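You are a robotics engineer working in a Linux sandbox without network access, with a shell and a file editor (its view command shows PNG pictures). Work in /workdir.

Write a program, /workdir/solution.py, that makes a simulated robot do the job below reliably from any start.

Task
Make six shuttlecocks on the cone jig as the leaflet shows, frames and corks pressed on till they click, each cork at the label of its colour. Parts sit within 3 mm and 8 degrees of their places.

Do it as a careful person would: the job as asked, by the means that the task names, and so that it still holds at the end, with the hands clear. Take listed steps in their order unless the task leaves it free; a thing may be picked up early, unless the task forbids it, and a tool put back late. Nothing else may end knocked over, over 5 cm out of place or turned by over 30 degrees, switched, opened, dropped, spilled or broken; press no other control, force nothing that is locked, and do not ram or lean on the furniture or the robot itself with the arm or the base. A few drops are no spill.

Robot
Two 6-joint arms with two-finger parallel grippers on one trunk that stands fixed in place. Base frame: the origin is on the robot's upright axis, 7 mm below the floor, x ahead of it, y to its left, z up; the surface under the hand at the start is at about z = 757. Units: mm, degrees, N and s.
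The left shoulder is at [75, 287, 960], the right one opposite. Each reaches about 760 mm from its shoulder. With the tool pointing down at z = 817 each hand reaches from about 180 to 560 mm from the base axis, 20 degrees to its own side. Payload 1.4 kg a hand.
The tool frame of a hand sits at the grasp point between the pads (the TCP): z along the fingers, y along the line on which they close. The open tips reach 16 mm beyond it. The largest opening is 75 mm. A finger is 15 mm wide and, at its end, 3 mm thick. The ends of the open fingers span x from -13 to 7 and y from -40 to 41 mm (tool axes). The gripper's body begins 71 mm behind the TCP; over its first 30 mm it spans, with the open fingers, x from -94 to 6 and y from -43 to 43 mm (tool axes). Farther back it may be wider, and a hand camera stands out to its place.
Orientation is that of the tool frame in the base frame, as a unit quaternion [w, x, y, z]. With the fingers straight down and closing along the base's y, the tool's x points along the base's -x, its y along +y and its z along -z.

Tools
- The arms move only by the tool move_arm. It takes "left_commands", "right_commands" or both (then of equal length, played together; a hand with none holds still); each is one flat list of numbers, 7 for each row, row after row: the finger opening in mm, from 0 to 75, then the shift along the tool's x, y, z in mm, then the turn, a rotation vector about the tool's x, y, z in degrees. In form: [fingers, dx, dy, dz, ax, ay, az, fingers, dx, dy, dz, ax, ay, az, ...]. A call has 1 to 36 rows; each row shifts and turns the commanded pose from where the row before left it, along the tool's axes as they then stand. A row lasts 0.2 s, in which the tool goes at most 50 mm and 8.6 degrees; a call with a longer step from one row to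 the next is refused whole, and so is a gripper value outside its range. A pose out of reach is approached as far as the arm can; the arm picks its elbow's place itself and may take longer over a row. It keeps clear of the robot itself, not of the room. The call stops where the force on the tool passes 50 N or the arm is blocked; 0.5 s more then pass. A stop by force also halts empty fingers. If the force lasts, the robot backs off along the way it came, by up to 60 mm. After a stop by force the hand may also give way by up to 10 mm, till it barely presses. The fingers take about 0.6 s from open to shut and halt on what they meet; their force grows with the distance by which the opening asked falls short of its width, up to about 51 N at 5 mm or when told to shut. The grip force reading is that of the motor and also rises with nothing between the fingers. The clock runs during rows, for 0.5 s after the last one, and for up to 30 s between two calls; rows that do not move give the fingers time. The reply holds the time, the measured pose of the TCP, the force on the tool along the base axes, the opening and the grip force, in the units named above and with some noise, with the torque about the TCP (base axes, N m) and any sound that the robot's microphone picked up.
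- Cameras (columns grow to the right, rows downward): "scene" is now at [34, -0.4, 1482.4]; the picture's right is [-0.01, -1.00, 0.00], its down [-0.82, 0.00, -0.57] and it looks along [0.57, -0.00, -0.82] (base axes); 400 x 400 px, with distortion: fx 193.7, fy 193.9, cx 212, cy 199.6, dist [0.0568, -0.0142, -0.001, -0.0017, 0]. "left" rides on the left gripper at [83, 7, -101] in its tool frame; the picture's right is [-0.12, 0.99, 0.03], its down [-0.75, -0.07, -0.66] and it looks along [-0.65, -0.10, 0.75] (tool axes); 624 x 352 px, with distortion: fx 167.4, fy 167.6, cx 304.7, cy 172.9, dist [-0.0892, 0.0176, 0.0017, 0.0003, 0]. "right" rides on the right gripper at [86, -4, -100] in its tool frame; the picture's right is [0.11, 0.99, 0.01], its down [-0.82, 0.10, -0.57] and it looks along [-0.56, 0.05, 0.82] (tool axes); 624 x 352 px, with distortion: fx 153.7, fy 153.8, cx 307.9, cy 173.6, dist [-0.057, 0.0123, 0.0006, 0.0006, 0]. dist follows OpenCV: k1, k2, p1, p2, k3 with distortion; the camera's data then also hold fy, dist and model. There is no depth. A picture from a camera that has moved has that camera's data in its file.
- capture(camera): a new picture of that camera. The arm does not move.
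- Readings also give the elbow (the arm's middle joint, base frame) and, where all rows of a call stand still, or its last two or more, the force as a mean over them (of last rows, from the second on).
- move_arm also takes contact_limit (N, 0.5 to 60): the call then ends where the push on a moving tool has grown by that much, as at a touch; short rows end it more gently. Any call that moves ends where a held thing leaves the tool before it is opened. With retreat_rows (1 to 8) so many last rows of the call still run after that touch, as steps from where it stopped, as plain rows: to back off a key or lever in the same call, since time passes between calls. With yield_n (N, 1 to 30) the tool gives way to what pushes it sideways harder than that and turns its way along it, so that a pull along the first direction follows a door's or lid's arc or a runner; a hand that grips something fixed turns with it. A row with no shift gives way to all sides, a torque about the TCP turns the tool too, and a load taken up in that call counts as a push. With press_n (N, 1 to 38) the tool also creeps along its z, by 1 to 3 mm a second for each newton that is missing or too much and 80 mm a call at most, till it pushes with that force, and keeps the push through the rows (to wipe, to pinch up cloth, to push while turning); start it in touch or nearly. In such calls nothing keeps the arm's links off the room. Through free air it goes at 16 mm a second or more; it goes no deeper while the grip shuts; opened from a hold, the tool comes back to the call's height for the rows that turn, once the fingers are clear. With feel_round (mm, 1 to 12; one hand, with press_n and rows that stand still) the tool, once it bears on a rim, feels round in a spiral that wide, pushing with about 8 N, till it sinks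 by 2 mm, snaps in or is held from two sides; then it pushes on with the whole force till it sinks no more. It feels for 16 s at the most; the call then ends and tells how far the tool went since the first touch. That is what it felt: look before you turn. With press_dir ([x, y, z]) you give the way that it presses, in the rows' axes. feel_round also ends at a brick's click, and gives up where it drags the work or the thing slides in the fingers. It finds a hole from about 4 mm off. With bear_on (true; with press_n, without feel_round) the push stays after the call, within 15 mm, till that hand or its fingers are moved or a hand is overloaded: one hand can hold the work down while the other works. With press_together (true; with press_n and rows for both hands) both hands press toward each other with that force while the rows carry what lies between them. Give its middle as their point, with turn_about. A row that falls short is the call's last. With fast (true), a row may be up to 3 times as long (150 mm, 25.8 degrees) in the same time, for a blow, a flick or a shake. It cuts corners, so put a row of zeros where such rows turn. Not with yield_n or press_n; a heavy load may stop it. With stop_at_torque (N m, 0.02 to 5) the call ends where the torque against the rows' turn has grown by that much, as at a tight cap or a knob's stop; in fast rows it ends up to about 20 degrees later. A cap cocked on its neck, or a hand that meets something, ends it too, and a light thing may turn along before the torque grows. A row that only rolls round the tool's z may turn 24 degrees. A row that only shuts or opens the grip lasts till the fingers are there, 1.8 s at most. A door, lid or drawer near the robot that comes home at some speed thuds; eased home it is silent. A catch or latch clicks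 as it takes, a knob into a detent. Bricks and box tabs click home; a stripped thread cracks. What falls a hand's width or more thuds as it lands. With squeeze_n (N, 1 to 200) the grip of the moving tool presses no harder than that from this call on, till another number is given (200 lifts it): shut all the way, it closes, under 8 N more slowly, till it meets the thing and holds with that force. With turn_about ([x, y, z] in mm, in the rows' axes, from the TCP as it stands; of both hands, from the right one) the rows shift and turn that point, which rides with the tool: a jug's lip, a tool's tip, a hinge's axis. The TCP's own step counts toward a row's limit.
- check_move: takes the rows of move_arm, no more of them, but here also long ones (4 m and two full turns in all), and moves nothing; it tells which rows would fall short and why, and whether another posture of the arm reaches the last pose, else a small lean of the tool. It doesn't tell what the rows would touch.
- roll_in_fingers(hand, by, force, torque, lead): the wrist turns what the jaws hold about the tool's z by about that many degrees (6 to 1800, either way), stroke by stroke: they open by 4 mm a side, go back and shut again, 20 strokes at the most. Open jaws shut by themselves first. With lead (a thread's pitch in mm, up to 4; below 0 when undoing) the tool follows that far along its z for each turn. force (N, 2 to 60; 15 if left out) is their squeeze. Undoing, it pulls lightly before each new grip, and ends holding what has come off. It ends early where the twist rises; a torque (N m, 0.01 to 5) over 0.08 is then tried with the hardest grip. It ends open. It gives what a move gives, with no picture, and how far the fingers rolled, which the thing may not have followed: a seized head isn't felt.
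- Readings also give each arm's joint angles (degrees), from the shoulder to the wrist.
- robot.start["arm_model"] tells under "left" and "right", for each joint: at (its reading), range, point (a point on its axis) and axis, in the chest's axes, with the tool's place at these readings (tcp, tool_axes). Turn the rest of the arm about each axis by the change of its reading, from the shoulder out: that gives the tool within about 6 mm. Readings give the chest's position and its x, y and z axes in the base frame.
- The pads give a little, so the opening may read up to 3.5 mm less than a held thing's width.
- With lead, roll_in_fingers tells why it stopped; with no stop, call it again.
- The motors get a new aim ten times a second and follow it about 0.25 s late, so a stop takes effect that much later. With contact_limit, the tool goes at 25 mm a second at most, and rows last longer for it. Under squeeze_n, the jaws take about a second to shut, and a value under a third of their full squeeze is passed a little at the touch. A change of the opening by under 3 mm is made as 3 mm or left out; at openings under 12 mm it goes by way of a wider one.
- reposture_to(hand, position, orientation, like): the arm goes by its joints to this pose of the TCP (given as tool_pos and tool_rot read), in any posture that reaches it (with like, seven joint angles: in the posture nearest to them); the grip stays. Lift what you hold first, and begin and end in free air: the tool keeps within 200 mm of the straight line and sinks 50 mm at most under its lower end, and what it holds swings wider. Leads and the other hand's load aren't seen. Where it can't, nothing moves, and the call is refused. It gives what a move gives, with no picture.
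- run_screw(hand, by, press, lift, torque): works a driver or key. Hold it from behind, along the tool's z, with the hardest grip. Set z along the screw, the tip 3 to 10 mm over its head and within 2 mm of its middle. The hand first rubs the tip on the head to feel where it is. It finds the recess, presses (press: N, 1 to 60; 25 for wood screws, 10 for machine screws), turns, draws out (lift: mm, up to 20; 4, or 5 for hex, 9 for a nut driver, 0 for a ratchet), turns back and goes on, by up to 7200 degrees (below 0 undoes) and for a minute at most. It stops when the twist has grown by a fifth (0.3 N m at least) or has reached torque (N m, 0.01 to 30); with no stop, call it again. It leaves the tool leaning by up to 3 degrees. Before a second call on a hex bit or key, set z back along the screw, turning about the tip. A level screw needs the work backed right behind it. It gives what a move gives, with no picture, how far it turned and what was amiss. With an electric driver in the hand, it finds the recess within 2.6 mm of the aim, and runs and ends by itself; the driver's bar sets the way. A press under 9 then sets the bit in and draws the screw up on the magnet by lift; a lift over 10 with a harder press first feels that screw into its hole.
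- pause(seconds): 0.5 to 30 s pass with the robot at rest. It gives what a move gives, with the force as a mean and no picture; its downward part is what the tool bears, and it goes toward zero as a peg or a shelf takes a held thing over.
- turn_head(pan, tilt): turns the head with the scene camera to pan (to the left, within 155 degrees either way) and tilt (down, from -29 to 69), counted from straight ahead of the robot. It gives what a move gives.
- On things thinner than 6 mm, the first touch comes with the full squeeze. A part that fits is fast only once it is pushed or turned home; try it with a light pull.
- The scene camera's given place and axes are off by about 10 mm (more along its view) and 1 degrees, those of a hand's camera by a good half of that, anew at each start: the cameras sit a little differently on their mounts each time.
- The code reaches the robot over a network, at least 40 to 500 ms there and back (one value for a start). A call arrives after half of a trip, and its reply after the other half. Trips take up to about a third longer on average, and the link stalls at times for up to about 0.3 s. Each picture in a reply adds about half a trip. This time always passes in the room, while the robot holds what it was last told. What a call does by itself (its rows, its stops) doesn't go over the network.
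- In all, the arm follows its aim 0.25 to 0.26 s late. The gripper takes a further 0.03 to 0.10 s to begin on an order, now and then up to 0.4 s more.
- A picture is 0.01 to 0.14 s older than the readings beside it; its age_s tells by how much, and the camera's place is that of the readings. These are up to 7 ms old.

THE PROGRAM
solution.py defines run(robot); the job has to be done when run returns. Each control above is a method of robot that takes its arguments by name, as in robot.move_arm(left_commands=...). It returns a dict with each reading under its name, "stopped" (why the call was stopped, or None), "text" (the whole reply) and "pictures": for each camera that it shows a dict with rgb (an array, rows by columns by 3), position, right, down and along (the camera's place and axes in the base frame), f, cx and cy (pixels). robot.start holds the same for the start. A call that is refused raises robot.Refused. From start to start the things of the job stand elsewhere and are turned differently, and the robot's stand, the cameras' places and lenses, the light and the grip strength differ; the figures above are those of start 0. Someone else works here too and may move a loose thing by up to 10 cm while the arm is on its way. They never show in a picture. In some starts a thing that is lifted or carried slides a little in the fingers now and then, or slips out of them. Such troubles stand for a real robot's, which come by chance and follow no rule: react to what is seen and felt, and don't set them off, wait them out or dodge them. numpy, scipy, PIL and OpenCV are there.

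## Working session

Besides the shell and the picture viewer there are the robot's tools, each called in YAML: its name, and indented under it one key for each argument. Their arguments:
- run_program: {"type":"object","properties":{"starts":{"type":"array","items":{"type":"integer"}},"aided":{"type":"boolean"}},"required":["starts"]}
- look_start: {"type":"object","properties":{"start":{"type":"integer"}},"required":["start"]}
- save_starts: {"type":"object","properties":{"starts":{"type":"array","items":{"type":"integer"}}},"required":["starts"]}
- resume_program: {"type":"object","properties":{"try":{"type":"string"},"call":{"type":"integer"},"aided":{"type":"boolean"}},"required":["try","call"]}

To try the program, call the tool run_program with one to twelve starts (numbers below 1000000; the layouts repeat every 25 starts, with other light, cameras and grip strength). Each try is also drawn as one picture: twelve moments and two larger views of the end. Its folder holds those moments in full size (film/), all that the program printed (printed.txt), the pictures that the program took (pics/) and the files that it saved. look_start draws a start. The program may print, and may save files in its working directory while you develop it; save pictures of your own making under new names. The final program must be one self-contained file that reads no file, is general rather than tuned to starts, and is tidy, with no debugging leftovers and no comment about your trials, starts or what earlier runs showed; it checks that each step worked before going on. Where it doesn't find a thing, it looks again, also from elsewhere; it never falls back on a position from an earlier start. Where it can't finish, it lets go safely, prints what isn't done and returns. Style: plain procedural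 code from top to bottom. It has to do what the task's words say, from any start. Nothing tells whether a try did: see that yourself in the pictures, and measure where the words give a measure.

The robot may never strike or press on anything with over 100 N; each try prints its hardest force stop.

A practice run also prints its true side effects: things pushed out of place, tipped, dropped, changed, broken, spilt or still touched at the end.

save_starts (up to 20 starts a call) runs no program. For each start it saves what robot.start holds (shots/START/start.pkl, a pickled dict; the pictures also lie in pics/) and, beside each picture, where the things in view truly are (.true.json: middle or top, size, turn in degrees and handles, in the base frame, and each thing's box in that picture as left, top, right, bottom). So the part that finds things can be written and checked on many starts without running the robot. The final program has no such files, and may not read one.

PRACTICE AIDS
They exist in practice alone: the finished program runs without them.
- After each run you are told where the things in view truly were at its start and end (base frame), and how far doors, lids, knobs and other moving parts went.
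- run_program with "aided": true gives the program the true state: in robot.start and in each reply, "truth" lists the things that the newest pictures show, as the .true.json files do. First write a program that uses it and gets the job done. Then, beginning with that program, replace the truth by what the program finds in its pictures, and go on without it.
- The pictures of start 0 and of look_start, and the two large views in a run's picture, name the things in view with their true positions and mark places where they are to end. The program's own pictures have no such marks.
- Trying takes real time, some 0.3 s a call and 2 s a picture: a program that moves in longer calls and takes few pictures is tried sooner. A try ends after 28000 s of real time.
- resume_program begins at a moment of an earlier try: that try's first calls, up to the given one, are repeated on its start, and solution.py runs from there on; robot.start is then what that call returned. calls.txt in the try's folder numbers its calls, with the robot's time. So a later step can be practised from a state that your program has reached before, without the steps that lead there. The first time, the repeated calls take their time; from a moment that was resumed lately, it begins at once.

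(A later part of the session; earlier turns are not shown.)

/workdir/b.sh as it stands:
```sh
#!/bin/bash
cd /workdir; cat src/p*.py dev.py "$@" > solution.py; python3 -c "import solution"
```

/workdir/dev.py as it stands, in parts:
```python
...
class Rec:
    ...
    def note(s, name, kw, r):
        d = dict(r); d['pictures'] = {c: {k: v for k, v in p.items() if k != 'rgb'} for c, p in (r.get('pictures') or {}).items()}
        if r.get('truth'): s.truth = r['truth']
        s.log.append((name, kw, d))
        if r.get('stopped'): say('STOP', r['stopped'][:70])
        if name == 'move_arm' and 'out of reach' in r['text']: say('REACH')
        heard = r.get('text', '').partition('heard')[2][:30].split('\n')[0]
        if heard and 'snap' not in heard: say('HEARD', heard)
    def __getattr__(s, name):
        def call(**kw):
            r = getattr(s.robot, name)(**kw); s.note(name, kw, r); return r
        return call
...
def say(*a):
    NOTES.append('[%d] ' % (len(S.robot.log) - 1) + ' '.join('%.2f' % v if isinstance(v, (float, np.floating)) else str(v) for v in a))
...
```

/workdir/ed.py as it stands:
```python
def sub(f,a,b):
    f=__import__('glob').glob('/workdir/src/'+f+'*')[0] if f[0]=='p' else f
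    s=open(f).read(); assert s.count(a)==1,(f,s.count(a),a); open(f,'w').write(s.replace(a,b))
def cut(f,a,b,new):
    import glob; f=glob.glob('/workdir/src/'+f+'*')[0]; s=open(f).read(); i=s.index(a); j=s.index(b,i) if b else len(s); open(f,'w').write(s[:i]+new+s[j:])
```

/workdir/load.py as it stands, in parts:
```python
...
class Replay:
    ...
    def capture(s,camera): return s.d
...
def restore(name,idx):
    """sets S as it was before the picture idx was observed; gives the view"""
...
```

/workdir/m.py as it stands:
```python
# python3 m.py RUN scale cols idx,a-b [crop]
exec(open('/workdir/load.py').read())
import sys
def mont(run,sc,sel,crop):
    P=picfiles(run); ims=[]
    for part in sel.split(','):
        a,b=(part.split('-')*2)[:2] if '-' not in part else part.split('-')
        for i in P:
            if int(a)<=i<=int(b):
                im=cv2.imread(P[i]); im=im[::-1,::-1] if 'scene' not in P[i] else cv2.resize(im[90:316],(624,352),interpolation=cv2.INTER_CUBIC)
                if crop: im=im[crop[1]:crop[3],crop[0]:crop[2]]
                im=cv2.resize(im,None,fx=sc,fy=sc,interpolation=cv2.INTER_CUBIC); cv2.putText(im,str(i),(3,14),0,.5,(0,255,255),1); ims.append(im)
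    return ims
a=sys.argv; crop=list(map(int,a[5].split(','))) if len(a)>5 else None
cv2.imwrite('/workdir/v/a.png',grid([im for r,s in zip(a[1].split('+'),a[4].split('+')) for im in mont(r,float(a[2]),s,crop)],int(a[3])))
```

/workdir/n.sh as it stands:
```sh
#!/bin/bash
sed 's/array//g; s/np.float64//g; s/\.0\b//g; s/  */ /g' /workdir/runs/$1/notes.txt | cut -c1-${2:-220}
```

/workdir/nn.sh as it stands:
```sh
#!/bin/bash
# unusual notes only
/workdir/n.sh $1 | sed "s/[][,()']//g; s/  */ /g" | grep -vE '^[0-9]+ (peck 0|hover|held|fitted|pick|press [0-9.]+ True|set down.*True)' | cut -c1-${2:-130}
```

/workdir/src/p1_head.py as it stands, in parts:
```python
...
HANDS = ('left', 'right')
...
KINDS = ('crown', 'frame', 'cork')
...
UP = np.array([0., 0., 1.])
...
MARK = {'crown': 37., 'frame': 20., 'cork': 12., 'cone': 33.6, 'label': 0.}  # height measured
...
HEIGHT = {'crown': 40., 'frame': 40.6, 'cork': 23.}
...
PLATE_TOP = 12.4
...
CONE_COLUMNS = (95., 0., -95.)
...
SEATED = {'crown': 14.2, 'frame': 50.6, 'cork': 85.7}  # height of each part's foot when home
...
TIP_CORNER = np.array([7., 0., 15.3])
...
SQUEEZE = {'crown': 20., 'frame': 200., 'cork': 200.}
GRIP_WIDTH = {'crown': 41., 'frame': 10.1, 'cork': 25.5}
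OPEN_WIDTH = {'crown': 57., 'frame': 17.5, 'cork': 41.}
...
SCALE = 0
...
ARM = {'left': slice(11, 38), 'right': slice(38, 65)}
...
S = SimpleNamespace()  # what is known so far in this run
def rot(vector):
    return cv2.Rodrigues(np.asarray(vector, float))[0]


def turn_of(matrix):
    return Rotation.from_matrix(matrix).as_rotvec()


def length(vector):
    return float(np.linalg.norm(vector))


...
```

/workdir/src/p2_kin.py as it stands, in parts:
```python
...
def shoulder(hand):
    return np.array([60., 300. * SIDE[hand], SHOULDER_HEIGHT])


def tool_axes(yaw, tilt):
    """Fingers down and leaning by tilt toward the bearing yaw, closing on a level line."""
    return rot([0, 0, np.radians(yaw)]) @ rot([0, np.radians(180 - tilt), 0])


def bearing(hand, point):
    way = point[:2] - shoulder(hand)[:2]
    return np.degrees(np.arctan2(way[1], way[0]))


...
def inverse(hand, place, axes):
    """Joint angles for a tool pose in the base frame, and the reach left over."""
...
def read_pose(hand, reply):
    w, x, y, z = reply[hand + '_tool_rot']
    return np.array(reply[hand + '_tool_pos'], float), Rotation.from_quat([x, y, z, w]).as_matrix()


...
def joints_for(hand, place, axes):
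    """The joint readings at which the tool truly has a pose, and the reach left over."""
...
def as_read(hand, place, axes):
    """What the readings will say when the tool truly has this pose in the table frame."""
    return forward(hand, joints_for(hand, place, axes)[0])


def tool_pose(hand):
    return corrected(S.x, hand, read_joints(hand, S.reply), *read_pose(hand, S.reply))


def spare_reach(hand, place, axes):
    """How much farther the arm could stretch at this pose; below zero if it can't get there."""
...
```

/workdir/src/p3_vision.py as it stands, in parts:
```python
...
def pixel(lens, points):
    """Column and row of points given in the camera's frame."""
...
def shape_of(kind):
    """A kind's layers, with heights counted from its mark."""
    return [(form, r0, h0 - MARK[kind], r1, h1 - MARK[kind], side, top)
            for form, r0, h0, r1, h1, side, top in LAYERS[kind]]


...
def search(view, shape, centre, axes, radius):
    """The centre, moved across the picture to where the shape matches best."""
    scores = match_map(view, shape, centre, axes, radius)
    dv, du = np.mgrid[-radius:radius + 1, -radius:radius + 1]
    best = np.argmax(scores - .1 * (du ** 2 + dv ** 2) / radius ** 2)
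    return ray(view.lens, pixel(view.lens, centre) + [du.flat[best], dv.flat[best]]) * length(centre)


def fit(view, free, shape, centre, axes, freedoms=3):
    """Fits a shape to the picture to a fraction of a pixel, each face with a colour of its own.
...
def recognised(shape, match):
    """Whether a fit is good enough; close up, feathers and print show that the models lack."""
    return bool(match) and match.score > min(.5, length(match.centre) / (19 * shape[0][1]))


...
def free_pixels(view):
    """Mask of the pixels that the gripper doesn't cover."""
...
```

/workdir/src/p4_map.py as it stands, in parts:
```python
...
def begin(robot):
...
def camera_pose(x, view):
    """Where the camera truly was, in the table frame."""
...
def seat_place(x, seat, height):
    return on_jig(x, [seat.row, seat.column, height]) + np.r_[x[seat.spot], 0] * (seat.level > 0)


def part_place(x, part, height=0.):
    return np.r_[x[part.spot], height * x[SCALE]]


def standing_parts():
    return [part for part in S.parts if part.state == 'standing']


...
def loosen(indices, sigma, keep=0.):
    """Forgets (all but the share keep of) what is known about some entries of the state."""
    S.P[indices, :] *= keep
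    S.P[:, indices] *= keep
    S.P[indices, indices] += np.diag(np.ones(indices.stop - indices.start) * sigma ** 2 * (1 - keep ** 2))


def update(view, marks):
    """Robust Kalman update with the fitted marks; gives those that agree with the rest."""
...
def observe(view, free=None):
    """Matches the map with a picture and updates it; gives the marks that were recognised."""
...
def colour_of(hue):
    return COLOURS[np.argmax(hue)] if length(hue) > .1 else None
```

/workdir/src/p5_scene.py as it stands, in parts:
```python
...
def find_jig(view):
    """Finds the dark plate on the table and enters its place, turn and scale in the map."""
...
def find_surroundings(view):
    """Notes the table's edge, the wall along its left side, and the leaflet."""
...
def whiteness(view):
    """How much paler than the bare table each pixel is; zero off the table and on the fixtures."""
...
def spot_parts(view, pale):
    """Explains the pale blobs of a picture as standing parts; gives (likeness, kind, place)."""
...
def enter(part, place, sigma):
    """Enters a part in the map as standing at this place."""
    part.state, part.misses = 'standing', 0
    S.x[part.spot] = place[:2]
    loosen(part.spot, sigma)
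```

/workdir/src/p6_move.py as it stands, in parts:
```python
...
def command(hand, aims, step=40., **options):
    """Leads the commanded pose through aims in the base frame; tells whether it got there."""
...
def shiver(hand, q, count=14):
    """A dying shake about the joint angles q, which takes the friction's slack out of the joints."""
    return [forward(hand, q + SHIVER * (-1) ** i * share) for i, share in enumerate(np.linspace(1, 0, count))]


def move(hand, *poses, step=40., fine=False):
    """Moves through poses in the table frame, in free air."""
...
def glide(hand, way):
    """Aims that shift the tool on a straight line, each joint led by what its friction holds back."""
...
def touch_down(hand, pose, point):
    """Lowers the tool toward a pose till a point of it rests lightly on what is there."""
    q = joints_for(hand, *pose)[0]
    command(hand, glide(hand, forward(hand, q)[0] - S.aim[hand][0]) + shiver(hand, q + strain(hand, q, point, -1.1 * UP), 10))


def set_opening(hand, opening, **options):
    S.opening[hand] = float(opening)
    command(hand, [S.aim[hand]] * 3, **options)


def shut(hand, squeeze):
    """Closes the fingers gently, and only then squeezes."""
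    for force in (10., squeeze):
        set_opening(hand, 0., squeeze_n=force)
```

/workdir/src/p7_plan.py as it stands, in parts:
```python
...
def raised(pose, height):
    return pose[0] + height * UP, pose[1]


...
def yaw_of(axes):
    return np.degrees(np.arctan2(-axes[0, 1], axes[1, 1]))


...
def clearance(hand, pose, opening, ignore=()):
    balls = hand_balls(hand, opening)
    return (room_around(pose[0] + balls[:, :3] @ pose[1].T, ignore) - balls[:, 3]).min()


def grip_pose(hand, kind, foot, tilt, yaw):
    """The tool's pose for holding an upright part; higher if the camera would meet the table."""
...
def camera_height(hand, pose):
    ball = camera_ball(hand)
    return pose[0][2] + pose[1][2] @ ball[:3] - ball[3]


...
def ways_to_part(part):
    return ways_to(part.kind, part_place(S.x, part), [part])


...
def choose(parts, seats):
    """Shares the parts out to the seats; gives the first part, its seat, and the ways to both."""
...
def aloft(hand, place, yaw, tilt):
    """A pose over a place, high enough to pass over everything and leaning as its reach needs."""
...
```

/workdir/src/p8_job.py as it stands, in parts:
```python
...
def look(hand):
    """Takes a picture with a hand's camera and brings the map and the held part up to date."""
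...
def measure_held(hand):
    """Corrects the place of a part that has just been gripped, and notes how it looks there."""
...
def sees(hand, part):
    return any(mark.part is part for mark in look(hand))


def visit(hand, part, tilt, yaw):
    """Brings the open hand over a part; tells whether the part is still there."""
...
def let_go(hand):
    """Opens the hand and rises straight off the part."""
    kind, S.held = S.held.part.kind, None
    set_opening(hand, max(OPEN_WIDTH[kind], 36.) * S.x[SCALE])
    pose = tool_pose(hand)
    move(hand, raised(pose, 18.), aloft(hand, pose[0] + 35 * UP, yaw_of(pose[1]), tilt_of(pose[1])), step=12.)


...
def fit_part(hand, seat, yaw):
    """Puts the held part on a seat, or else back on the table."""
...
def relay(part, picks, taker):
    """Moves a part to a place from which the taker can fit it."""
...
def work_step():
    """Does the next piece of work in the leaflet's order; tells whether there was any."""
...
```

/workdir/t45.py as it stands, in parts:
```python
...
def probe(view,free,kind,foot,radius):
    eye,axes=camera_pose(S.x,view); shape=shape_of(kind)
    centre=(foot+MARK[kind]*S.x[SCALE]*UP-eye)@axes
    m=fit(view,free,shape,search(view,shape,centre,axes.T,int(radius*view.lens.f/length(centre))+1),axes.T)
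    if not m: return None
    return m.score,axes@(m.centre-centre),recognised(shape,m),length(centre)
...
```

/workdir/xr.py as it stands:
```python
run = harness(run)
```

```bash
cd /workdir && cat > e1.py <<'E'
from ed import sub, cut
sub('p1', "SEATED = {'crown': 14.2, 'frame': 50.6, 'cork': 85.7}  # height of each part's foot when home\nENTERED = {'crown': 2.6, 'frame': 2.6, 'cork': 3.1}",
 "SEATED = {'cone': PLATE_TOP, 'crown': 14.2, 'frame': 50.6, 'cork': 85.7}  # height of each foot when home\nENTERED = {'crown': 2.9, 'frame': 3.2, 'cork': 3.6}")
sub('p1', "LEAFLET_LEAN = np.radians(27)\n", """LEAFLET_LEAN = np.radians(27)

# Ways to look over the table: the head's pan and tilt, and where the hands wait meanwhile.
OUTLOOKS = ((0, 58, {'left': (260, 320, 310), 'right': (260, -400, 310)}),
            (-12, 52, {'left': (290, 350, 400), 'right': (170, -530, 330)}),
            (10, 63, {'left': (330, 330, 440), 'right': (240, -520, 400)}))
""")
sub('p2', "[140, 113, 168, 84, 80, 110]", "[140, 113, 158, 84, 80, 110]")
sub('p4', "[.6] * 12, [30] * 36]", "[.6] * 12, [30] * 2 * MOST_PARTS]")
sub('p1', "FIRST_SPOT = 65\n", "FIRST_SPOT = 65\nMOST_PARTS = 24\n")
cut('p4', "    S.seats = [", "    for hand in HANDS:\n        S.x[ARM", """    S.seats = [SimpleNamespace(row=row, column=column, level=0, seen=0, failures=0, spot=next(spots))
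               for row in CONE_ROWS for column in CONE_COLUMNS]
    S.spots, S.parts, S.strays, S.stale, S.outlook = list(spots), [], [], False, 0
""")
cut('p4', "def standing_parts", "def landmarks", '''def enter(part, place, sigma):
    """Enters a part in the map as standing at this place."""
    part.spot = next(spot for spot in S.spots if all(spot != other.spot for other in S.parts))
    part.misses, part.known = 0, False
    S.parts.append(part)
    S.x[part.spot] = place[:2]
    loosen(part.spot, sigma)


def forget(part):
    S.parts = [other for other in S.parts if other is not part]


''')
sub('p4', "for part in standing_parts()]", "for part in S.parts]")
sub('p4', "combinations(standing_parts(), 2)", "combinations(S.parts, 2)")
sub('p4', "            other.state = 'lost'\n", "            forget(other)\n            S.stale = True\n")
sub('p4', "def hue_of(", '''def probe(view, shape, place, reach, freedoms):
    """Looks for an upright shape near a place; gives how well it fits and where it is, or None."""
    eye, axes = camera_pose(S.x, view)
    centre = (place - eye) @ axes
    if length(centre) > 320 or not in_picture(view, centre):
        return None
    start = search(view, shape, centre, axes.T, int(reach * view.lens.f / length(centre)) + 1)
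    match = fit(view, free_pixels(view), shape, start, axes.T, freedoms)
    return (match.score, eye + axes @ match.centre) if recognised(shape, match) else None


def identify(view, part):
    """Finds out which kind of part stands about where this one is mapped; tells whether any does."""
    options = []
    for kind in KINDS:
        place = part_place(S.x, part, MARK[kind])
        for reach in (5, 20):
            found = probe(view, shape_of(kind), place, reach, 3)
            if found and abs(found[1][2] - place[2]) < 7:
                options.append((found[0] - .03 * abs(found[1][2] - place[2]), kind, found[1]))
    if options:
        _, kind, place = max(options, key=lambda option: option[0])
        if kind != part.kind or length(place[:2] - S.x[part.spot]) > 4:
            say('IDENTIFIED', part.kind, kind, S.x[part.spot], place[:2])
            forget(part)
            part.kind, part.hue = kind, np.zeros(3)
            enter(part, place, 4.)
    return bool(options)


def level_seen(view, seat):
    """How many parts a picture shows on a cone, or None if it doesn't tell."""
    for level, kind in reversed(list(enumerate(('cone', *KINDS)))):
        solid = [layer for layer in shape_of(kind) if layer[0] not in ('ring', 'ribs')]
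        place = seat_place(S.x, seat, SEATED[kind] + MARK[kind])
        found = probe(view, solid, place, 4, 2)
        if found and length(found[1] - place) < 4.5:
            return level
    return None


def hue_of(''')
sub('p4', "                      and np.all(np.abs(pixel(view.lens, centre) - view.lens.size / 2) < view.lens.size / 2 - 8))", "                      and in_picture(view, centre))")
sub('p4', "def best_turn(", '''def in_picture(view, centre):
    middle = view.lens.size / 2
    return centre[2] > .2 * length(centre) and np.all(np.abs(pixel(view.lens, centre) - middle) < middle - 8)


def best_turn(''')
cut('p5', "def enter(part", None, "")
sub('p7', "for part in standing_parts() if", "for part in S.parts if")
sub('p7', "    return np.array(rows) * np.r_", "    rows += [[*place[:2], 35., 30., 60.] for place in S.strays]\n    return np.array(rows) * np.r_")
sub('p7', "below + 22)", "below + 30)")
sub('p7', "def route(", '''def viewpoints(place):
    """Hands and poses from which a place can be seen well, the nearest hand first."""
    poses = [(hand, aloft(hand, place, bearing(hand, place) + swing, tilt))
             for hand in sorted(HANDS, key=lambda hand: length((place - shoulder(hand))[:2]))
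             for swing, tilt in ((0, 24), (25, 34), (-25, 44))]
    return [(hand, pose) for hand, pose in poses
            if spare_reach(hand, *pose) > 4 and clearance(hand, pose, 75.) > 12 and length((pose[0] - place)[:2]) < 60]


def route(''')
sub('p6', """        S.reply = S.robot.move_arm(**{hand + '_commands': numbers}, **options)
""", """        S.reply = S.robot.move_arm(**{hand + '_commands': numbers}, **options)
""")
cut('p6', "def move(", "def glide(", '''def move(hand, *poses, step=40., fine=False):
    """Moves through poses in the table frame, in free air; tells whether nothing held it back."""
    aims = [as_read(hand, *pose) for pose in poses]
    arrived = command(hand, aims + (shiver(hand, inverse(hand, *aims[-1])[0]) if fine else aims[-1:]), step)
    if fine:
        (place, axes), (read_place, read_axes) = S.aim[hand], read_pose(hand, S.reply)
        if length(read_place - place) > 9:
            say('HELD BACK', read_place - place)
            return False
        gain = np.clip(length(read_place - place) / 8, .4, 1)
        S.aim[hand] = place + gain * (read_place - place), rot(gain * turn_of(read_axes @ axes.T)) @ axes
    return arrived


''')
cut('p8', "def park(", "def look(", '''def rest_pose(hand):
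    place = np.array(OUTLOOKS[S.outlook][2][hand], float)
    return place, tool_axes(bearing(hand, place), 25.)


def off_by(hand, pose):
    return tool_pose(hand)[0] - pose[0]


def travel(hand, goal, fine=True):
    """Takes a hand over the table to a pose, with the other one out of its way."""
    if S.busy != hand:
        park()
    S.busy = hand
    poses = route(hand, goal)
    move(hand, poses[0], step=25.)
    if length(off_by(hand, poses[0])) > 12 and not move(hand, poses[0], fine=True):
        S.aim[hand] = read_pose(hand, S.reply)
    return move(hand, *poses, fine=fine)


def park():
    if S.busy:
        travel(S.busy, rest_pose(S.busy), fine=False)
        S.busy = None


''')
cut('p8', "def overview(", "    find_surroundings(view)\n    overview()\n    for hand", '''def take_outlook(number):
    """Turns the head and moves both waiting hands as one of the outlooks says."""
    park()
    S.outlook = number % len(OUTLOOKS)
    for hand in HANDS:
        move(hand, rest_pose(hand))
    S.reply = S.robot.turn_head(pan=OUTLOOKS[S.outlook][0], tilt=OUTLOOKS[S.outlook][1])


def overview():
    """Brings the list of loose parts up to date with the head camera, both arms out of its view."""
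    def near(place, others):
        return any(length((place - other)[:2]) < 14 for other in others)

    park()
    view = capture('scene')
    observe(view)
    spots = [(kind, place) for likeness, kind, place in spot_parts(view, whiteness(view))
             if likeness > .55 and 170 < place[0] < 860 and place[1] > -700]
    S.parts = [part for part in S.parts if near(part_place(S.x, part), [place for _, place in spots])]
    S.strays = [stray for stray in S.strays if near(stray, [place for _, place in spots])]
    for kind, place in spots:
        if len(S.parts) < MOST_PARTS and not near(place, [part_place(S.x, part) for part in S.parts] + S.strays):
            enter(SimpleNamespace(kind=kind, hue=np.zeros(3), failures=0), place, 30.)
    observe(view)
    say('overview', [sum(part.kind == kind for part in S.parts) for kind in KINDS], len(S.strays))
    S.stale = False


def survey():
    """Maps the table from the head, then from each hand, which also measures the arms' errors."""
    for number in range(len(OUTLOOKS)):
        take_outlook(number)
        view = capture('scene')
        if find_jig(view):
            break
    else:
        return False
''')
sub('p8', "        park(hand)\n", "        park()\n")
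cut('p8', "# ---------------------------------------------------------------- handling the parts", "def carry_pose", '''def visit(hand, part, tilt, yaw):
    """Brings the open hand over a part and looks at it; tells whether it stands there."""
    S.opening[hand] = OPEN_WIDTH['crown'] * S.x[SCALE]
    pose = grip_pose(hand, part.kind, part_place(S.x, part), tilt, yaw)
    height = max(35., 75 - pose[0][2], HEIGHT[part.kind] + 45 - camera_height(hand, pose))
    back = rot([0, 0, np.radians(bearing(hand, pose[0]))])[:, 0] * (spare_reach(hand, *raised(pose, height)) < 5)
    travel(hand, (pose[0] + height * UP - 12 * back, pose[1]))
    view = capture(hand)
    S.P[part.spot, part.spot] += 4 * np.eye(2)
    observe(view)
    if identify(view, part):
        part.misses, part.known = 0, True
        return True
    say('NOT THERE', part.kind, S.x[part.spot])
    forget(part)
    S.strays.append(part_place(S.x, part))
    S.stale = True
    return False


def inspect(part):
    """Has a close look at a part whose kind, colour or place is in doubt."""
    picks = ways_to_part(part)
    part.misses, part.known = 0, True
    if picks:
        hand, tilt = min(picks, key=picks.get)
        if visit(hand, part, tilt, picks[hand, tilt][1]):
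            look(hand)


def check_seats(seats):
    """Makes sure of what is on these cones, with further looks where a picture leaves a doubt."""
    view = capture(S.busy or 'left')
    observe(view)
    for seat in seats:
        levels = [level_seen(view, seat)]
        for hand, pose in viewpoints(seat_place(S.x, seat, 0.))[:2]:
            if levels[-1] != seat.level:
                S.opening[hand] = 75.
                travel(hand, pose)
                view = capture(hand)
                observe(view)
                levels.append(level_seen(view, seat))
        seat.seen = levels[-1]
        say('  seen' if len(seats) > 1 and seat.seen == seat.level or levels == [seat.level] else 'SEEN', seat.row, seat.column, seat.level, levels)
        if seat.seen is not None and seat.seen < seat.level:
            seat.level, seat.failures, S.stale = seat.seen, seat.failures + 1, True


# ---------------------------------------------------------------- handling the parts

def holding(hand):
    return S.reply[hand + '_opening'] > .6 * S.held.width


def straddle(hand, part, tilt, yaw):
    """Lowers the open fingers on both sides of a part; tells whether they got there."""
    def grip():
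        return grip_pose(hand, part.kind, part_place(S.x, part), tilt, yaw)

    for _ in range(4):
        arrived = move(hand, raised(grip(), 20. if part.kind == 'cork' else 13.), step=10., fine=True)
        look(hand)
        if not arrived or part.misses > 1:
            return False
        if not part.misses and length(off_by(hand, grip())[:2]) < 1.5:
            break
    if part.kind != 'crown' and camera_height(hand, grip()) > 1:
        touch_down(hand, grip(), TIP_CORNER)
    else:
        command(hand, glide(hand, as_read(hand, *grip())[0] - S.aim[hand][0]) + [as_read(hand, *grip())])
        for _ in range(3):
            if abs(off_by(hand, grip())[2]) > 1.5:
                move(hand, grip(), fine=True)
    say('pick', part.kind, hand, tilt, part_place(S.x, part)[:2], 'off', off_by(hand, grip()))
    return off_by(hand, grip())[2] < 3


def pick(hand, part, tilt, yaw):
    """Grips a standing part and lifts it a little; tells whether the hand has it."""
    kind, scale, colour = part.kind, S.x[SCALE], colour_of(part.hue)
    if not visit(hand, part, tilt, yaw) or (part.kind, colour_of(part.hue)) != (kind, colour):
        return False
    S.opening[hand], above = OPEN_WIDTH[kind] * scale, tool_pose(hand)
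    around = straddle(hand, part, tilt, yaw) and colour_of(part.hue) == colour
    place, axes = tool_pose(hand)
    if around:
        shut(hand, SQUEEZE[kind])
    width = S.reply[hand + '_opening']
    if abs(width - GRIP_WIDTH[kind] * scale) > 2.5:
        say('BAD WIDTH', width, around)
        set_opening(hand, max(OPEN_WIDTH[kind] * scale, min(width + 8, 75.)))
        move(hand, above, step=10.)
        loosen(part.spot, 5.)
        part.failures += 1
        return False
    forget(part)
    S.held = SimpleNamespace(part=part, width=width, foot=(part_place(S.x, part) - place) @ axes * [1, 0, 1],
                             slid=0., axes=axes.T @ rot([0, 0, np.radians(yaw_of(axes))]))
    measure_held(hand)
    move(hand, raised((place, axes), 25.), step=10.)
    return True


''')
sub('p8', "    S.held.part.state = 'lost'\n", "    S.stale = True\n")
sub('p8', "    say('set down', foot, sees(hand, part))\n", "    look(hand)\n    S.stale = S.stale or part.misses > 0\n    say('set down', foot, not part.misses)\n")
cut('p8', "        part.state = 'fitted'", "    elif holding", """        seat.level += 1
        let_go(hand)
        say('fitted', part.kind, seat.row, seat.column)
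        check_seats([seat])
""")
cut('p8', "def work_step(", None, '''def in_doubt(part):
    """Whether a part has to be looked at closely before any plan is made with it."""
    level = KINDS.index(part.kind)
    surplus = sum(other.kind == part.kind for other in S.parts) > sum(seat.level <= level for seat in S.seats)
    return part.misses > 4 or not part.known and (surplus or part.kind == 'cork' and not colour_of(part.hue))


def bring(part, seat, picks, drops):
    """Fits a part if one grip serves for taking and fitting it; else prepares the way for that."""
    direct = {key: picks[key][0] + drops[key][0] for key in picks if key in drops}
    neighbours = [other for other in S.parts if 0 < length(S.x[other.spot] - S.x[part.spot]) < 130]
    if direct:
        hand, tilt = min(direct, key=direct.get)
        if pick(hand, part, tilt, picks[hand, tilt][1]):
            fit_part(hand, seat, drops[hand, tilt][1])
    elif not drops:
        seat.failures += 1
    elif picks:
        relay(part, picks, min(drops, key=drops.get)[0])
    else:
        say('NO WAY', part.kind, S.x[part.spot])
        part.failures += 1
        if neighbours:
            nearest = min(neighbours, key=lambda other: length(S.x[other.spot] - S.x[part.spot]))
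            relay(nearest, ways_to_part(nearest), min(drops, key=drops.get)[0])


def fit_all(kind):
    """Does one step of the leaflet: fits a part of this kind on every cone that is ready for it."""
    searches = 0
    for _ in range(60):
        seats = [seat for seat in S.seats if seat.level == KINDS.index(kind) and seat.failures < 3]
        if not seats:
            break
        if S.stale or any(part.misses > 4 for part in S.parts):
            say('OVERVIEW', S.stale, [(part.kind, part.misses, S.x[part.spot]) for part in S.parts if part.misses > 4])
            overview()
        doubtful = [part for part in S.parts if in_doubt(part)]
        unknown = [part for part in S.parts if not part.known]
        choice = None if doubtful else choose([part for part in S.parts if part.kind == kind and part.failures < 4], seats)
        if choice:
            bring(*choice)
        elif doubtful or unknown and searches:
            part = max(doubtful or unknown, key=lambda part: (part.misses, part.kind == kind))
            say('INSPECT', part.kind, S.x[part.spot], part.misses, len(doubtful))
            inspect(part)
        elif searches < len(OUTLOOKS):
            say('SEARCH', kind)
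            searches, S.strays, S.stale = searches + 1, [], True
            take_outlook(S.outlook + 1)
        else:
            break


def report():
    for seat in S.seats:
        cone = 'the %s cone at the %s label' % ('far' if seat.row > 0 else 'near', colour_of(S.label_hues[seat.column]))
        if seat.level < len(KINDS):
            print('Not done: %s lacks its %s.' % (cone, ', '.join(KINDS[seat.level:])))
        elif seat.seen != seat.level:
            print('Not sure: no upright cork is to be seen on %s.' % cone)


def run(robot):
    begin(robot)
    if not survey():
        print('Not done: the cone jig was not found.')
        return
    for _ in range(2):
        for kind in KINDS:
            fit_all(kind)
        built = sum(seat.level for seat in S.seats)
        check_seats(S.seats)
        if sum(seat.level for seat in S.seats) == built:
            break
    park()
    report()
''')
sub('p7', "    picks, drops = [ways_to_part(part) for part in parts]", "    if not parts:\n        return None\n    picks, drops = [ways_to_part(part) for part in parts]")
E
python3 e1.py && tail -5 src/p5_scene.py && grep -n "state\b" src/*.py | grep -v '"""' | head; grep -n "standing_parts" src/*.py *.py | cut -c1-60
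```

```text
        hide(pale, pixels, 1)
        cv2.circle(pale, uv, 2, 0, -1)
    return sorted(spotted, key=lambda spot: -spot[0])


src/p1_head.py:94:# Layout of the filter's state, and of each arm's share of it.
e1.py:18:cut('p4', "def standing_parts", "def landmarks", ''
e1.py:32:sub('p4', "for part in standing_parts()]", "for par
e1.py:33:sub('p4', "combinations(standing_parts(), 2)", "com
e1.py:85:sub('p7', "for part in standing_parts() if", "for p
solution.py:643:def standing_parts():
solution.py:650:             for part in standing_parts()]
solution.py:788:    for part, other in combinations(standing
solution.py:1031:            for part in standing_parts() if
solution.py:1271:    for part in standing_parts():
solution.py:1520:    parts = [part for part in standing_part
t14.py:7:        k=KIND.get(t['name'],'cork'); ps=[p for p i
t22.py:5:    mine=[(p.kind,S.x[p.spot]) for p in standing_pa
t45.py:21:            part=min(standing_parts(),key=lambda q
x1.py:10:        part = min([p for p in standing_parts() if 
x20.py:25:            part = min([p for p in standing_parts(
x20.py:36:    part = min([p for p in standing_parts() if p.k
x4.py:7:        part = min([p for p in standing_parts() if p
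x5.py:14:    h = 'right'; part = min([p for p in standing_pa
```

```bash
cd /workdir && cat > e2.py <<'E'
from ed import sub, cut
sub('p4', "            enter(part, place, 4.)\n    return bool(options)", "            enter(part, place, 4.)\n            observe(view)\n    return bool(options) and any(other is part for other in S.parts)")
sub('p8', """        built = sum(seat.level for seat in S.seats)
        check_seats(S.seats)
        if sum(seat.level for seat in S.seats) == built:
""", """        check_seats(S.seats)
        if all(seat.level == len(KINDS) for seat in S.seats):
""")
sub('p6', """        S.reply = S.robot.move_arm(**{hand + '_commands': numbers}, **options)
""", """        try:
            S.reply = S.robot.move_arm(**{hand + '_commands': numbers}, **options)
        except S.robot.Refused:
            S.reply = dict(S.reply, stopped='refused', text='')
""")
sub('dev.py', "            r = getattr(s.robot, name)(**kw); s.note(name, kw, r); return r", """            try: r = getattr(s.robot, name)(**kw)
            except s.Refused as e: say('REFUSED', str(e)[:100]); raise
            s.note(name, kw, r); return r""")
E
python3 e2.py; cat > t48.py <<'E'
exec(open('/workdir/load.py').read())
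np.set_printoptions(precision=0)
for n in sorted(glob.glob('runs/020*')):
    SN=pickle.load(open(n+'/snaps.pkl','rb')); vars(S).update(pickle.loads(SN[max(SN)]))
    out=[]
    for o in range(3):
        S.outlook=o; out+=[round(spare_reach(h,*rest_pose(h))) for h in HANDS]
    print(n[9:],np.polyval(S.wall,[250,400]),out)
for o in range(3):
    S.outlook=o; print([np.degrees(joints_for(h,*rest_pose(h))[0]) for h in HANDS])
E
python3 t48.py
```

```text
start10 [441. 432.] [158, 150, -100, 119, -100, -100]
start11 [482. 489.] [162, 153, -100, 122, -100, -100]
start12 [461. 446.] [159, 151, -100, 120, -100, -100]
start13 [493. 509.] [168, 160, -100, 128, -100, -100]
start14 [479. 492.] [148, 140, -100, 109, -100, -100]
start15 [463. 476.] [150, 142, -100, 111, -100, -100]
start17 [484. 471.] [150, 142, -100, 111, -100, -100]
start18 [500. 495.] [152, 144, -100, 113, -100, -100]
start19 [505. 520.] [148, 143, -100, 110, -100, -100]
start23 [505. 519.] [159, 151, -100, 120, -100, -100]
start3 [446. 444.] [154, 146, -100, 115, -100, -100]
start9 [441. 425.] [158, 149, -100, 118, -100, -100]
[array([  5., -23., 105.,  76.,   0.,   0.]), array([-25., -22., 104.,  71.,  -3.,   2.])]
[array([12., -6., 69., 94.,  0.,  0.]), array([-65., -14.,  93.,  73.,  -2.,   4.])]
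[array([  6.,  13.,  35., 109.,   0.,   0.]), array([-50.,   1.,  62.,  90.,  -2.,   3.])]
```

```bash
cd /workdir && cat > e3.py <<'E'
from ed import sub, cut
cut('p1', "# Ways to look over", "\n# The arms.", """# Ways to look over the table: the head's pan and tilt, and x, y, z and tilt of the waiting hands.
OUTLOOKS = ((0, 58, {'left': (260, 320, 310, 25), 'right': (260, -400, 310, 25)}),
            (-12, 52, {'left': (330, 330, 400, 50), 'right': (170, -530, 330, 25)}),
            (10, 63, {'left': (210, 325, 330, 25), 'right': (240, -520, 400, 45)}))
""")
cut('p8', "    place = np.array(OUTLOOKS", "\n\ndef off_by", """    *place, tilt = OUTLOOKS[S.outlook][2][hand]
    return np.array(place, float), tool_axes(bearing(hand, np.array(place)), tilt)
""")
E
python3 e3.py; python3 t48.py | tail -5; ./b.sh xr.py
```

```text
start3 [446. 444.] [154, 146, 121, 115, 148, 100]
start9 [441. 425.] [158, 149, 124, 118, -100, 104]
[array([  5., -23., 105.,  76.,   0.,   0.]), array([-25., -22., 104.,  71.,  -3.,   2.])]
[array([  6., -23.,  94.,  62.,   0.,  -0.]), array([-65., -14.,  93.,  73.,  -2.,   4.])]
[array([  9., -31., 103.,  85.,   0.,   1.]), array([-51., -20.,  88.,  64.,  -2.,   3.])]
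```

run_program:
  starts: [103,111]
  aided: true

```text
start 103: the program ran to its end; ended at 1218 s after 529 calls; force stops 0; side effects: none; picture: runs/021_start103/film.png
truly, at the start (base frame, mm): feather crown middle [294.0, 140.0, 772.0], turned -115.0 degrees; feather crown middle [426.0, 286.0, 772.0], turned -79.0 degrees; feather crown middle [271.0, -124.0, 772.0], turned 162.0 degrees; feather crown middle [525.0, -184.0, 772.0], turned -84.0 degrees; feather crown middle [523.0, 257.0, 772.0], turned -169.0 degrees; feather crown middle [701.0, 335.0, 772.0], turned 60.0 degrees; nylon frame middle [336.0, -167.0, 772.0], turned -148.0 degrees; green-striped cork middle [622.0, -235.0, 764.0], turned -89.0 degrees; nylon frame middle [345.0, -271.0, 772.0], turned -161.0 degrees; green-striped cork middle [375.0, -370.0, 764.0], turned 25.0 degrees; nylon frame middle [302.0, 259.0, 772.0], turned -115.0 degrees; blue-striped cork middle [359.0, -320.0, 764.0], turned -135.0 degrees; nylon frame middle [448.0, -307.0, 772.0], turned -74.0 degrees; blue-striped cork middle [268.0, -373.0, 764.0], turned 47.0 degrees; nylon frame middle [445.0, -156.0, 772.0], turned -2.0 degrees; red-striped cork middle [514.0, -438.0, 764.0], turned -115.0 degrees
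truly, at the end (base frame, mm): feather crown middle [428.0, 118.0, 786.0], turned -104.0 degrees; feather crown middle [512.0, 27.0, 786.0], turned -108.0 degrees; feather crown middle [424.0, -61.0, 786.0], turned -177.0 degrees; feather crown middle [509.0, -64.0, 786.0], turned -79.0 degrees; feather crown middle [513.0, 117.0, 786.0], turned 173.0 degrees; feather crown middle [427.0, 29.0, 786.0], turned 21.0 degrees; nylon frame middle [512.0, 27.0, 820.0], turned -117.0 degrees; green-striped cork middle [513.0, 117.0, 845.0], turned -35.0 degrees; nylon frame middle [509.0, -64.0, 820.0], turned -138.0 degrees; green-striped cork middle [428.0, 118.0, 845.0], turned 87.0 degrees; nylon frame middle [428.0, 118.0, 820.0], turned -133.0 degrees; blue-striped cork middle [512.0, 27.0, 845.0], turned -94.0 degrees; nylon frame middle [427.0, 29.0, 820.0], turned -31.0 degrees; blue-striped cork middle [427.0, 29.0, 845.0], turned 161.0 degrees; nylon frame middle [424.0, -61.0, 820.0], turned 11.0 degrees; red-striped cork middle [509.0, -64.0, 845.0], turned -68.0 degrees

start 111: the program ran to its end; ended at 1444 s after 664 calls; force stops 0; side effects: none; picture: runs/021_start111/film.png
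truly, at the start (base frame, mm): feather crown middle [530.0, -193.0, 762.0], turned -136.0 degrees; feather crown middle [585.0, 270.0, 762.0], turned -133.0 degrees; feather crown middle [610.0, -181.0, 762.0], turned -167.0 degrees; feather crown middle [423.0, 412.0, 762.0], turned -5.0 degrees; feather crown middle [440.0, 335.0, 762.0], turned -145.0 degrees; feather crown middle [595.0, 390.0, 762.0], turned -135.0 degrees; nylon frame middle [341.0, -72.0, 762.0], turned -58.0 degrees; green-striped cork middle [577.0, -297.0, 754.0], turned -179.0 degrees; nylon frame middle [382.0, -209.0, 762.0], turned 42.0 degrees; green-striped cork middle [461.0, -279.0, 754.0], turned -100.0 degrees; nylon frame middle [586.0, -100.0, 762.0], turned -52.0 degrees; blue-striped cork middle [389.0, -384.0, 754.0], turned -170.0 degrees; nylon frame middle [448.0, -148.0, 762.0], turned 63.0 degrees; blue-striped cork middle [518.0, -384.0, 754.0], turned 137.0 degrees; nylon frame middle [352.0, 318.0, 762.0], turned -177.0 degrees; red-striped cork middle [664.0, -367.0, 754.0], turned 156.0 degrees
truly, at the end (base frame, mm): feather crown middle [476.0, -15.0, 776.0], turned -122.0 degrees; feather crown middle [468.0, 170.0, 776.0], turned -147.0 degrees; feather crown middle [564.0, -11.0, 776.0], turned -137.0 degrees; feather crown middle [556.0, 174.0, 776.0], turned -35.0 degrees; feather crown middle [473.0, 77.0, 776.0], turned -178.0 degrees; feather crown middle [561.0, 81.0, 776.0], turned -163.0 degrees; nylon frame middle [556.0, 174.0, 811.0], turned -21.0 degrees; green-striped cork middle [468.0, 170.0, 837.0], turned -103.0 degrees; nylon frame middle [476.0, -15.0, 811.0], turned 59.0 degrees; green-striped cork middle [556.0, 174.0, 837.0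], turned -21.0 degrees; nylon frame middle [564.0, -11.0, 811.0], turned -45.0 degrees; blue-striped cork middle [473.0, 77.0, 837.0], turned -115.0 degrees; nylon frame middle [473.0, 77.0, 811.0], turned 84.0 degrees; blue-striped cork middle [561.0, 81.0, 837.0], turned -122.0 degrees; nylon frame middle [561.0, 81.0, 811.0], turned 157.0 degrees; red-striped cork middle [564.0, -11.0, 837.0], turned -168.0 degrees
```

```bash
cd /workdir && ls runs/021_start103; cat runs/021_start103/printed.txt; ./nn.sh 021_start103; ./nn.sh 021_start111
```

```text
calls.txt
film
film.png
log.pkl
notes.txt
pics
printed.txt
snaps.pkl
solution.py
5 overview 6 6 7 0
26 overview 6 6 6 0
26 INSPECT cork 250.6 -369.4 0 2
53 seen 45.00 95.00 1 1
79 seen 45.00 -95.00 1 1
100 seen 45.00 0.00 1 1
121 seen -45.00 95.00 1 1
144 seen -45.00 -95.00 1 1
183 seen -45.00 0.00 1 1
209 seen 45.00 95.00 2 2
236 seen 45.00 -95.00 2 2
262 seen 45.00 0.00 2 2
285 seen -45.00 95.00 2 2
314 seen -45.00 0.00 2 2
341 seen -45.00 -95.00 2 2
365 seen 45.00 -95.00 3 3
390 seen 45.00 0.00 3 3
439 seen 45.00 95.00 3 3
467 seen -45.00 -95.00 3 3
492 seen -45.00 95.00 3 3
523 seen -45.00 0.00 3 3
524 seen 45.00 95.00 3 3
524 seen 45.00 0.00 3 3
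524 seen 45.00 -95.00 3 3
524 seen -45.00 95.00 3 3
524 seen -45.00 0.00 3 3
527 seen -45.00 -95.00 3 None 3
529 END 987.80 74.39
5 overview 6 5 8 0
26 overview 6 6 8 0
26 INSPECT cork 532. -380.7 0 8
29 IDENTIFIED cork crown 532.9 -380.8 532.5 -368.7
30 INSPECT crown 435.2 410.1 0 13
36 INSPECT cork 370.5 317.7 2 12
39 IDENTIFIED cork frame 372.5 317.6 367. 317.2
40 INSPECT crown 598.2 269.8 0 12
44 INSPECT crown 600.7 392. 0 11
48 INSPECT crown 623.5 -177.2 0 10
55 INSPECT crown 446. 333.5 0 9
61 INSPECT crown 543.6 -190.1 0 8
67 INSPECT frame 396.7 -207.9 0 7
71 INSPECT frame 354. -72.9 0 6
77 INSPECT frame 462.3 -146.2 0 5
83 OVERVIEW False crown 6 530.9 -368.2
86 overview 6 6 6 0
86 INSPECT cork 533.2 -458.9 0 1
113 seen 45.00 95.00 1 1
127 SLID 1.50
136 peck 1 -1.3 -0.1 3.1
140 peck 2 1. -0.7 0.1
143 seen 45.00 0.00 1 1
167 peck 1 -0.2 -0. 2.9
170 seen 45.00 -95.00 1 1
191 seen -45.00 95.00 1 1
214 seen -45.00 0.00 1 1
241 peck 1 1.4 0.6 3.5
246 SLID 0.75
249 peck 2 2. 0.2 3.5
253 peck 3 -1.5 -0.2 6. 
257 peck 4 1.1 1.2 4.2
260 SLID 1.25
261 peck 5 -0.9 -0.6 4.2
265 peck 6 -0.2 1. 3.2
268 seen -45.00 -95.00 1 1
294 seen 45.00 95.00 2 2
315 seen 45.00 0.00 2 2
325 BAD WIDTH 0.00 True
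348 seen -45.00 -95.00 2 2
375 seen -45.00 95.00 2 2
388 BAD WIDTH 0.00 True
393 NOT THERE frame 461.8 -147.1
393 OVERVIEW True 
396 overview 0 3 6 0
396 INSPECT frame 495.6 -126.5 0 2
400 INSPECT frame 506.8 -691.6 0 1
403 NOT THERE frame 506.8 -691.6
403 OVERVIEW True 
406 overview 0 2 6 0
427 seen -45.00 0.00 2 2
450 seen 45.00 -95.00 2 2
475 seen 45.00 -95.00 3 3
537 seen 45.00 95.00 3 3
585 seen 45.00 0.00 3 3
610 seen -45.00 -95.00 3 3
635 seen -45.00 95.00 3 3
661 seen -45.00 0.00 3 3
662 seen 45.00 95.00 3 3
662 seen 45.00 0.00 3 3
662 seen 45.00 -95.00 3 3
662 seen -45.00 95.00 3 3
662 seen -45.00 0.00 3 3
662 seen -45.00 -95.00 3 3
664 END 1120.76 97.33
```

```bash
cd /workdir && ./n.sh 021_start111 | sed -n '/^\[31[6-9]\]/,/^\[339\]/p;/^\[32[0-9]\]/p;/^\[38[0-9]\]/p' | head; python3 tr.py 021_start111 316 334; python3 ov.py 1 2 021_start111:29,318,321,382,384,393 | cut -c1-330
```

```text
[323] pick frame right 32 [ 459.5 -144.2] off [-0.6 0. -0.4]
[325] BAD WIDTH 0.00 True
[386] pick frame right 28 [596.4 -94.6] off [-1.7 -1.2 -0.2]
[388] BAD WIDTH 0.00 True
320 r tcp [ 456.3 -145.    86.7] tilt 32 op 54.7 foot - | frame[ 448 -148  762] t0 frame[ 382 -209  762] t0
322 r tcp [ 456.  -144.9   62.3] tilt 32 op 18.7 foot - | frame[ 448 -148  762] t0 frame[ 382 -209  762] t0
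330 r tcp [ 392.3 -205.6   85.4] tilt 16 op 55.0 foot - | frame[ 382 -209  762] t0 cork[ 461 -279  754] t0
332 r tcp [ 392.  -205.7   62.9] tilt 16 op 17.0 foot - | frame[ 382 -209  762] t0 cork[ 461 -279  754] t0
021_start111 29 moved [ 0.1 -0.6  0.4] dr2 d180 s0.90 r0.1/0.4; dr2 d231 s0.94 r0.1/-0.9; sk4 d242 s0.68 r0.3/0.4; dr2 d290 s0.96 r0.1/0.6; sk4 d296 s0.81 r0.1/0.3; ri5 d346 s0.76 r0.0/-3.3Traceback (most recent call last):
  File "/workdir/ov.py", line 28, in <module>
    im=overlay(n,int(i),sc); im=(im[crop[1]:crop[3],crop[0]:crop[2]] if crop else im).copy(); cv2.putText(im,n[4:]+':'+i,(3,14),0,.5,(0,255,255)); ims.append(im)
  File "/workdir/ov.py", line 9, in overlay
    v=restore(n,i); before=tool_pose(v.camera)[0] if v.camera!='scene' else 0; f=free_pixels(v)
  File "<string>", line 45, in restore
KeyError: 318
```

View /workdir/v/a.png

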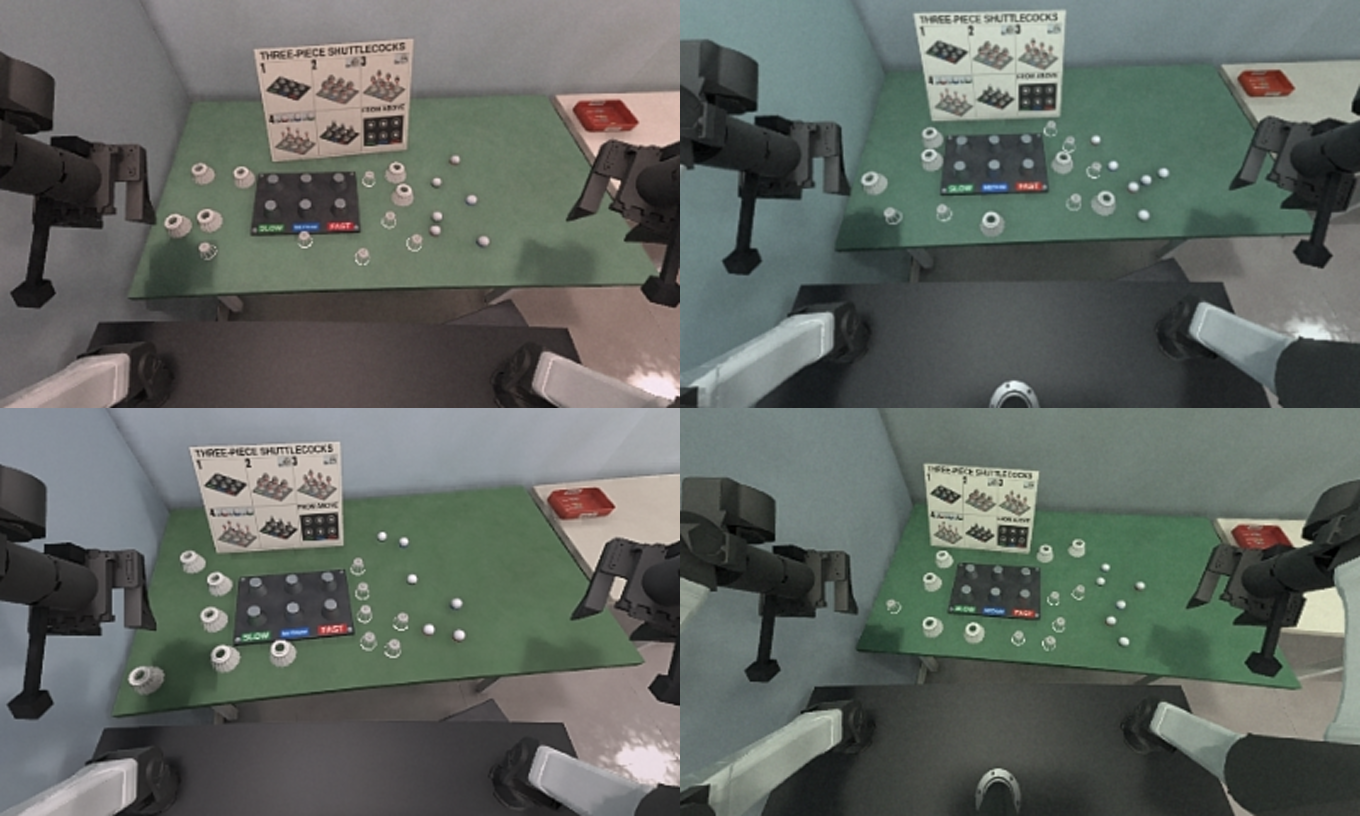

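```bash
cd /workdir && python3 tr.py 021_start111 376 400 | cut -c1-150; python3 m.py 021_start111 0.7 3 29,320-330,378-396 && cat > t49.py <<'E'
exec(open('/workdir/load.py').read())
np.set_printoptions(precision=1)
import sys
v=restore(sys.argv[1],int(sys.argv[2])); observe(v); p=tool_pose(v.camera)[0]
part=min(S.parts,key=lambda q:length(S.x[q.spot]-p[:2])); print(part.kind,S.x[part.spot],p,S.x[:2])
for k in KINDS:
    for r in (5,20):
        f=probe(v,shape_of(k),part_place(S.x,part,MARK[k]),r,3); print(k,r,f and (round(f[0],2),f[1]-part_place(S.x,part,MARK[k])))
E
python3 t49.py 021_start111 29
```

```text
381 r tcp [592.4 -96.   84.7] tilt 28 op 54.7 foot - | frame[ 586 -100  762] t0 crown[564 -11 776] t0
383 r tcp [595.1 -95.7  65.8] tilt 28 op 16.8 foot - | frame[ 586 -100  762] t0 crown[564 -11 776] t0
385 r tcp [593.5 -95.6  63.2] tilt 28 op 16.8 foot - | frame[ 586 -100  762] t0 crown[564 -11 776] t0
393 r tcp [ 459.6 -148.8   85. ] tilt 32 op 55.0 foot - | frame[ 485 -130  762] t0 frame[477 -14 811] t0
399 r tcp [ 494.7 -126.5   85.8] tilt 12 op 55.0 foot - | frame[ 485 -130  762] t0 frame[477 -14 811] t0
400 r tcp [ 494.8 -126.2   85.8] tilt 12 op 55.0 foot - | frame[ 485 -130  762] t0 frame[477 -14 811] t0
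cork [ 532.9 -380.8] [ 530.7 -380.1   74.8] [  1.  749.2]
crown 5 None
crown 20 (np.float64(0.36), array([-0.3, 12.2, -5. ]))
frame 5 None
frame 20 None
cork 5 None
cork 20 None
```

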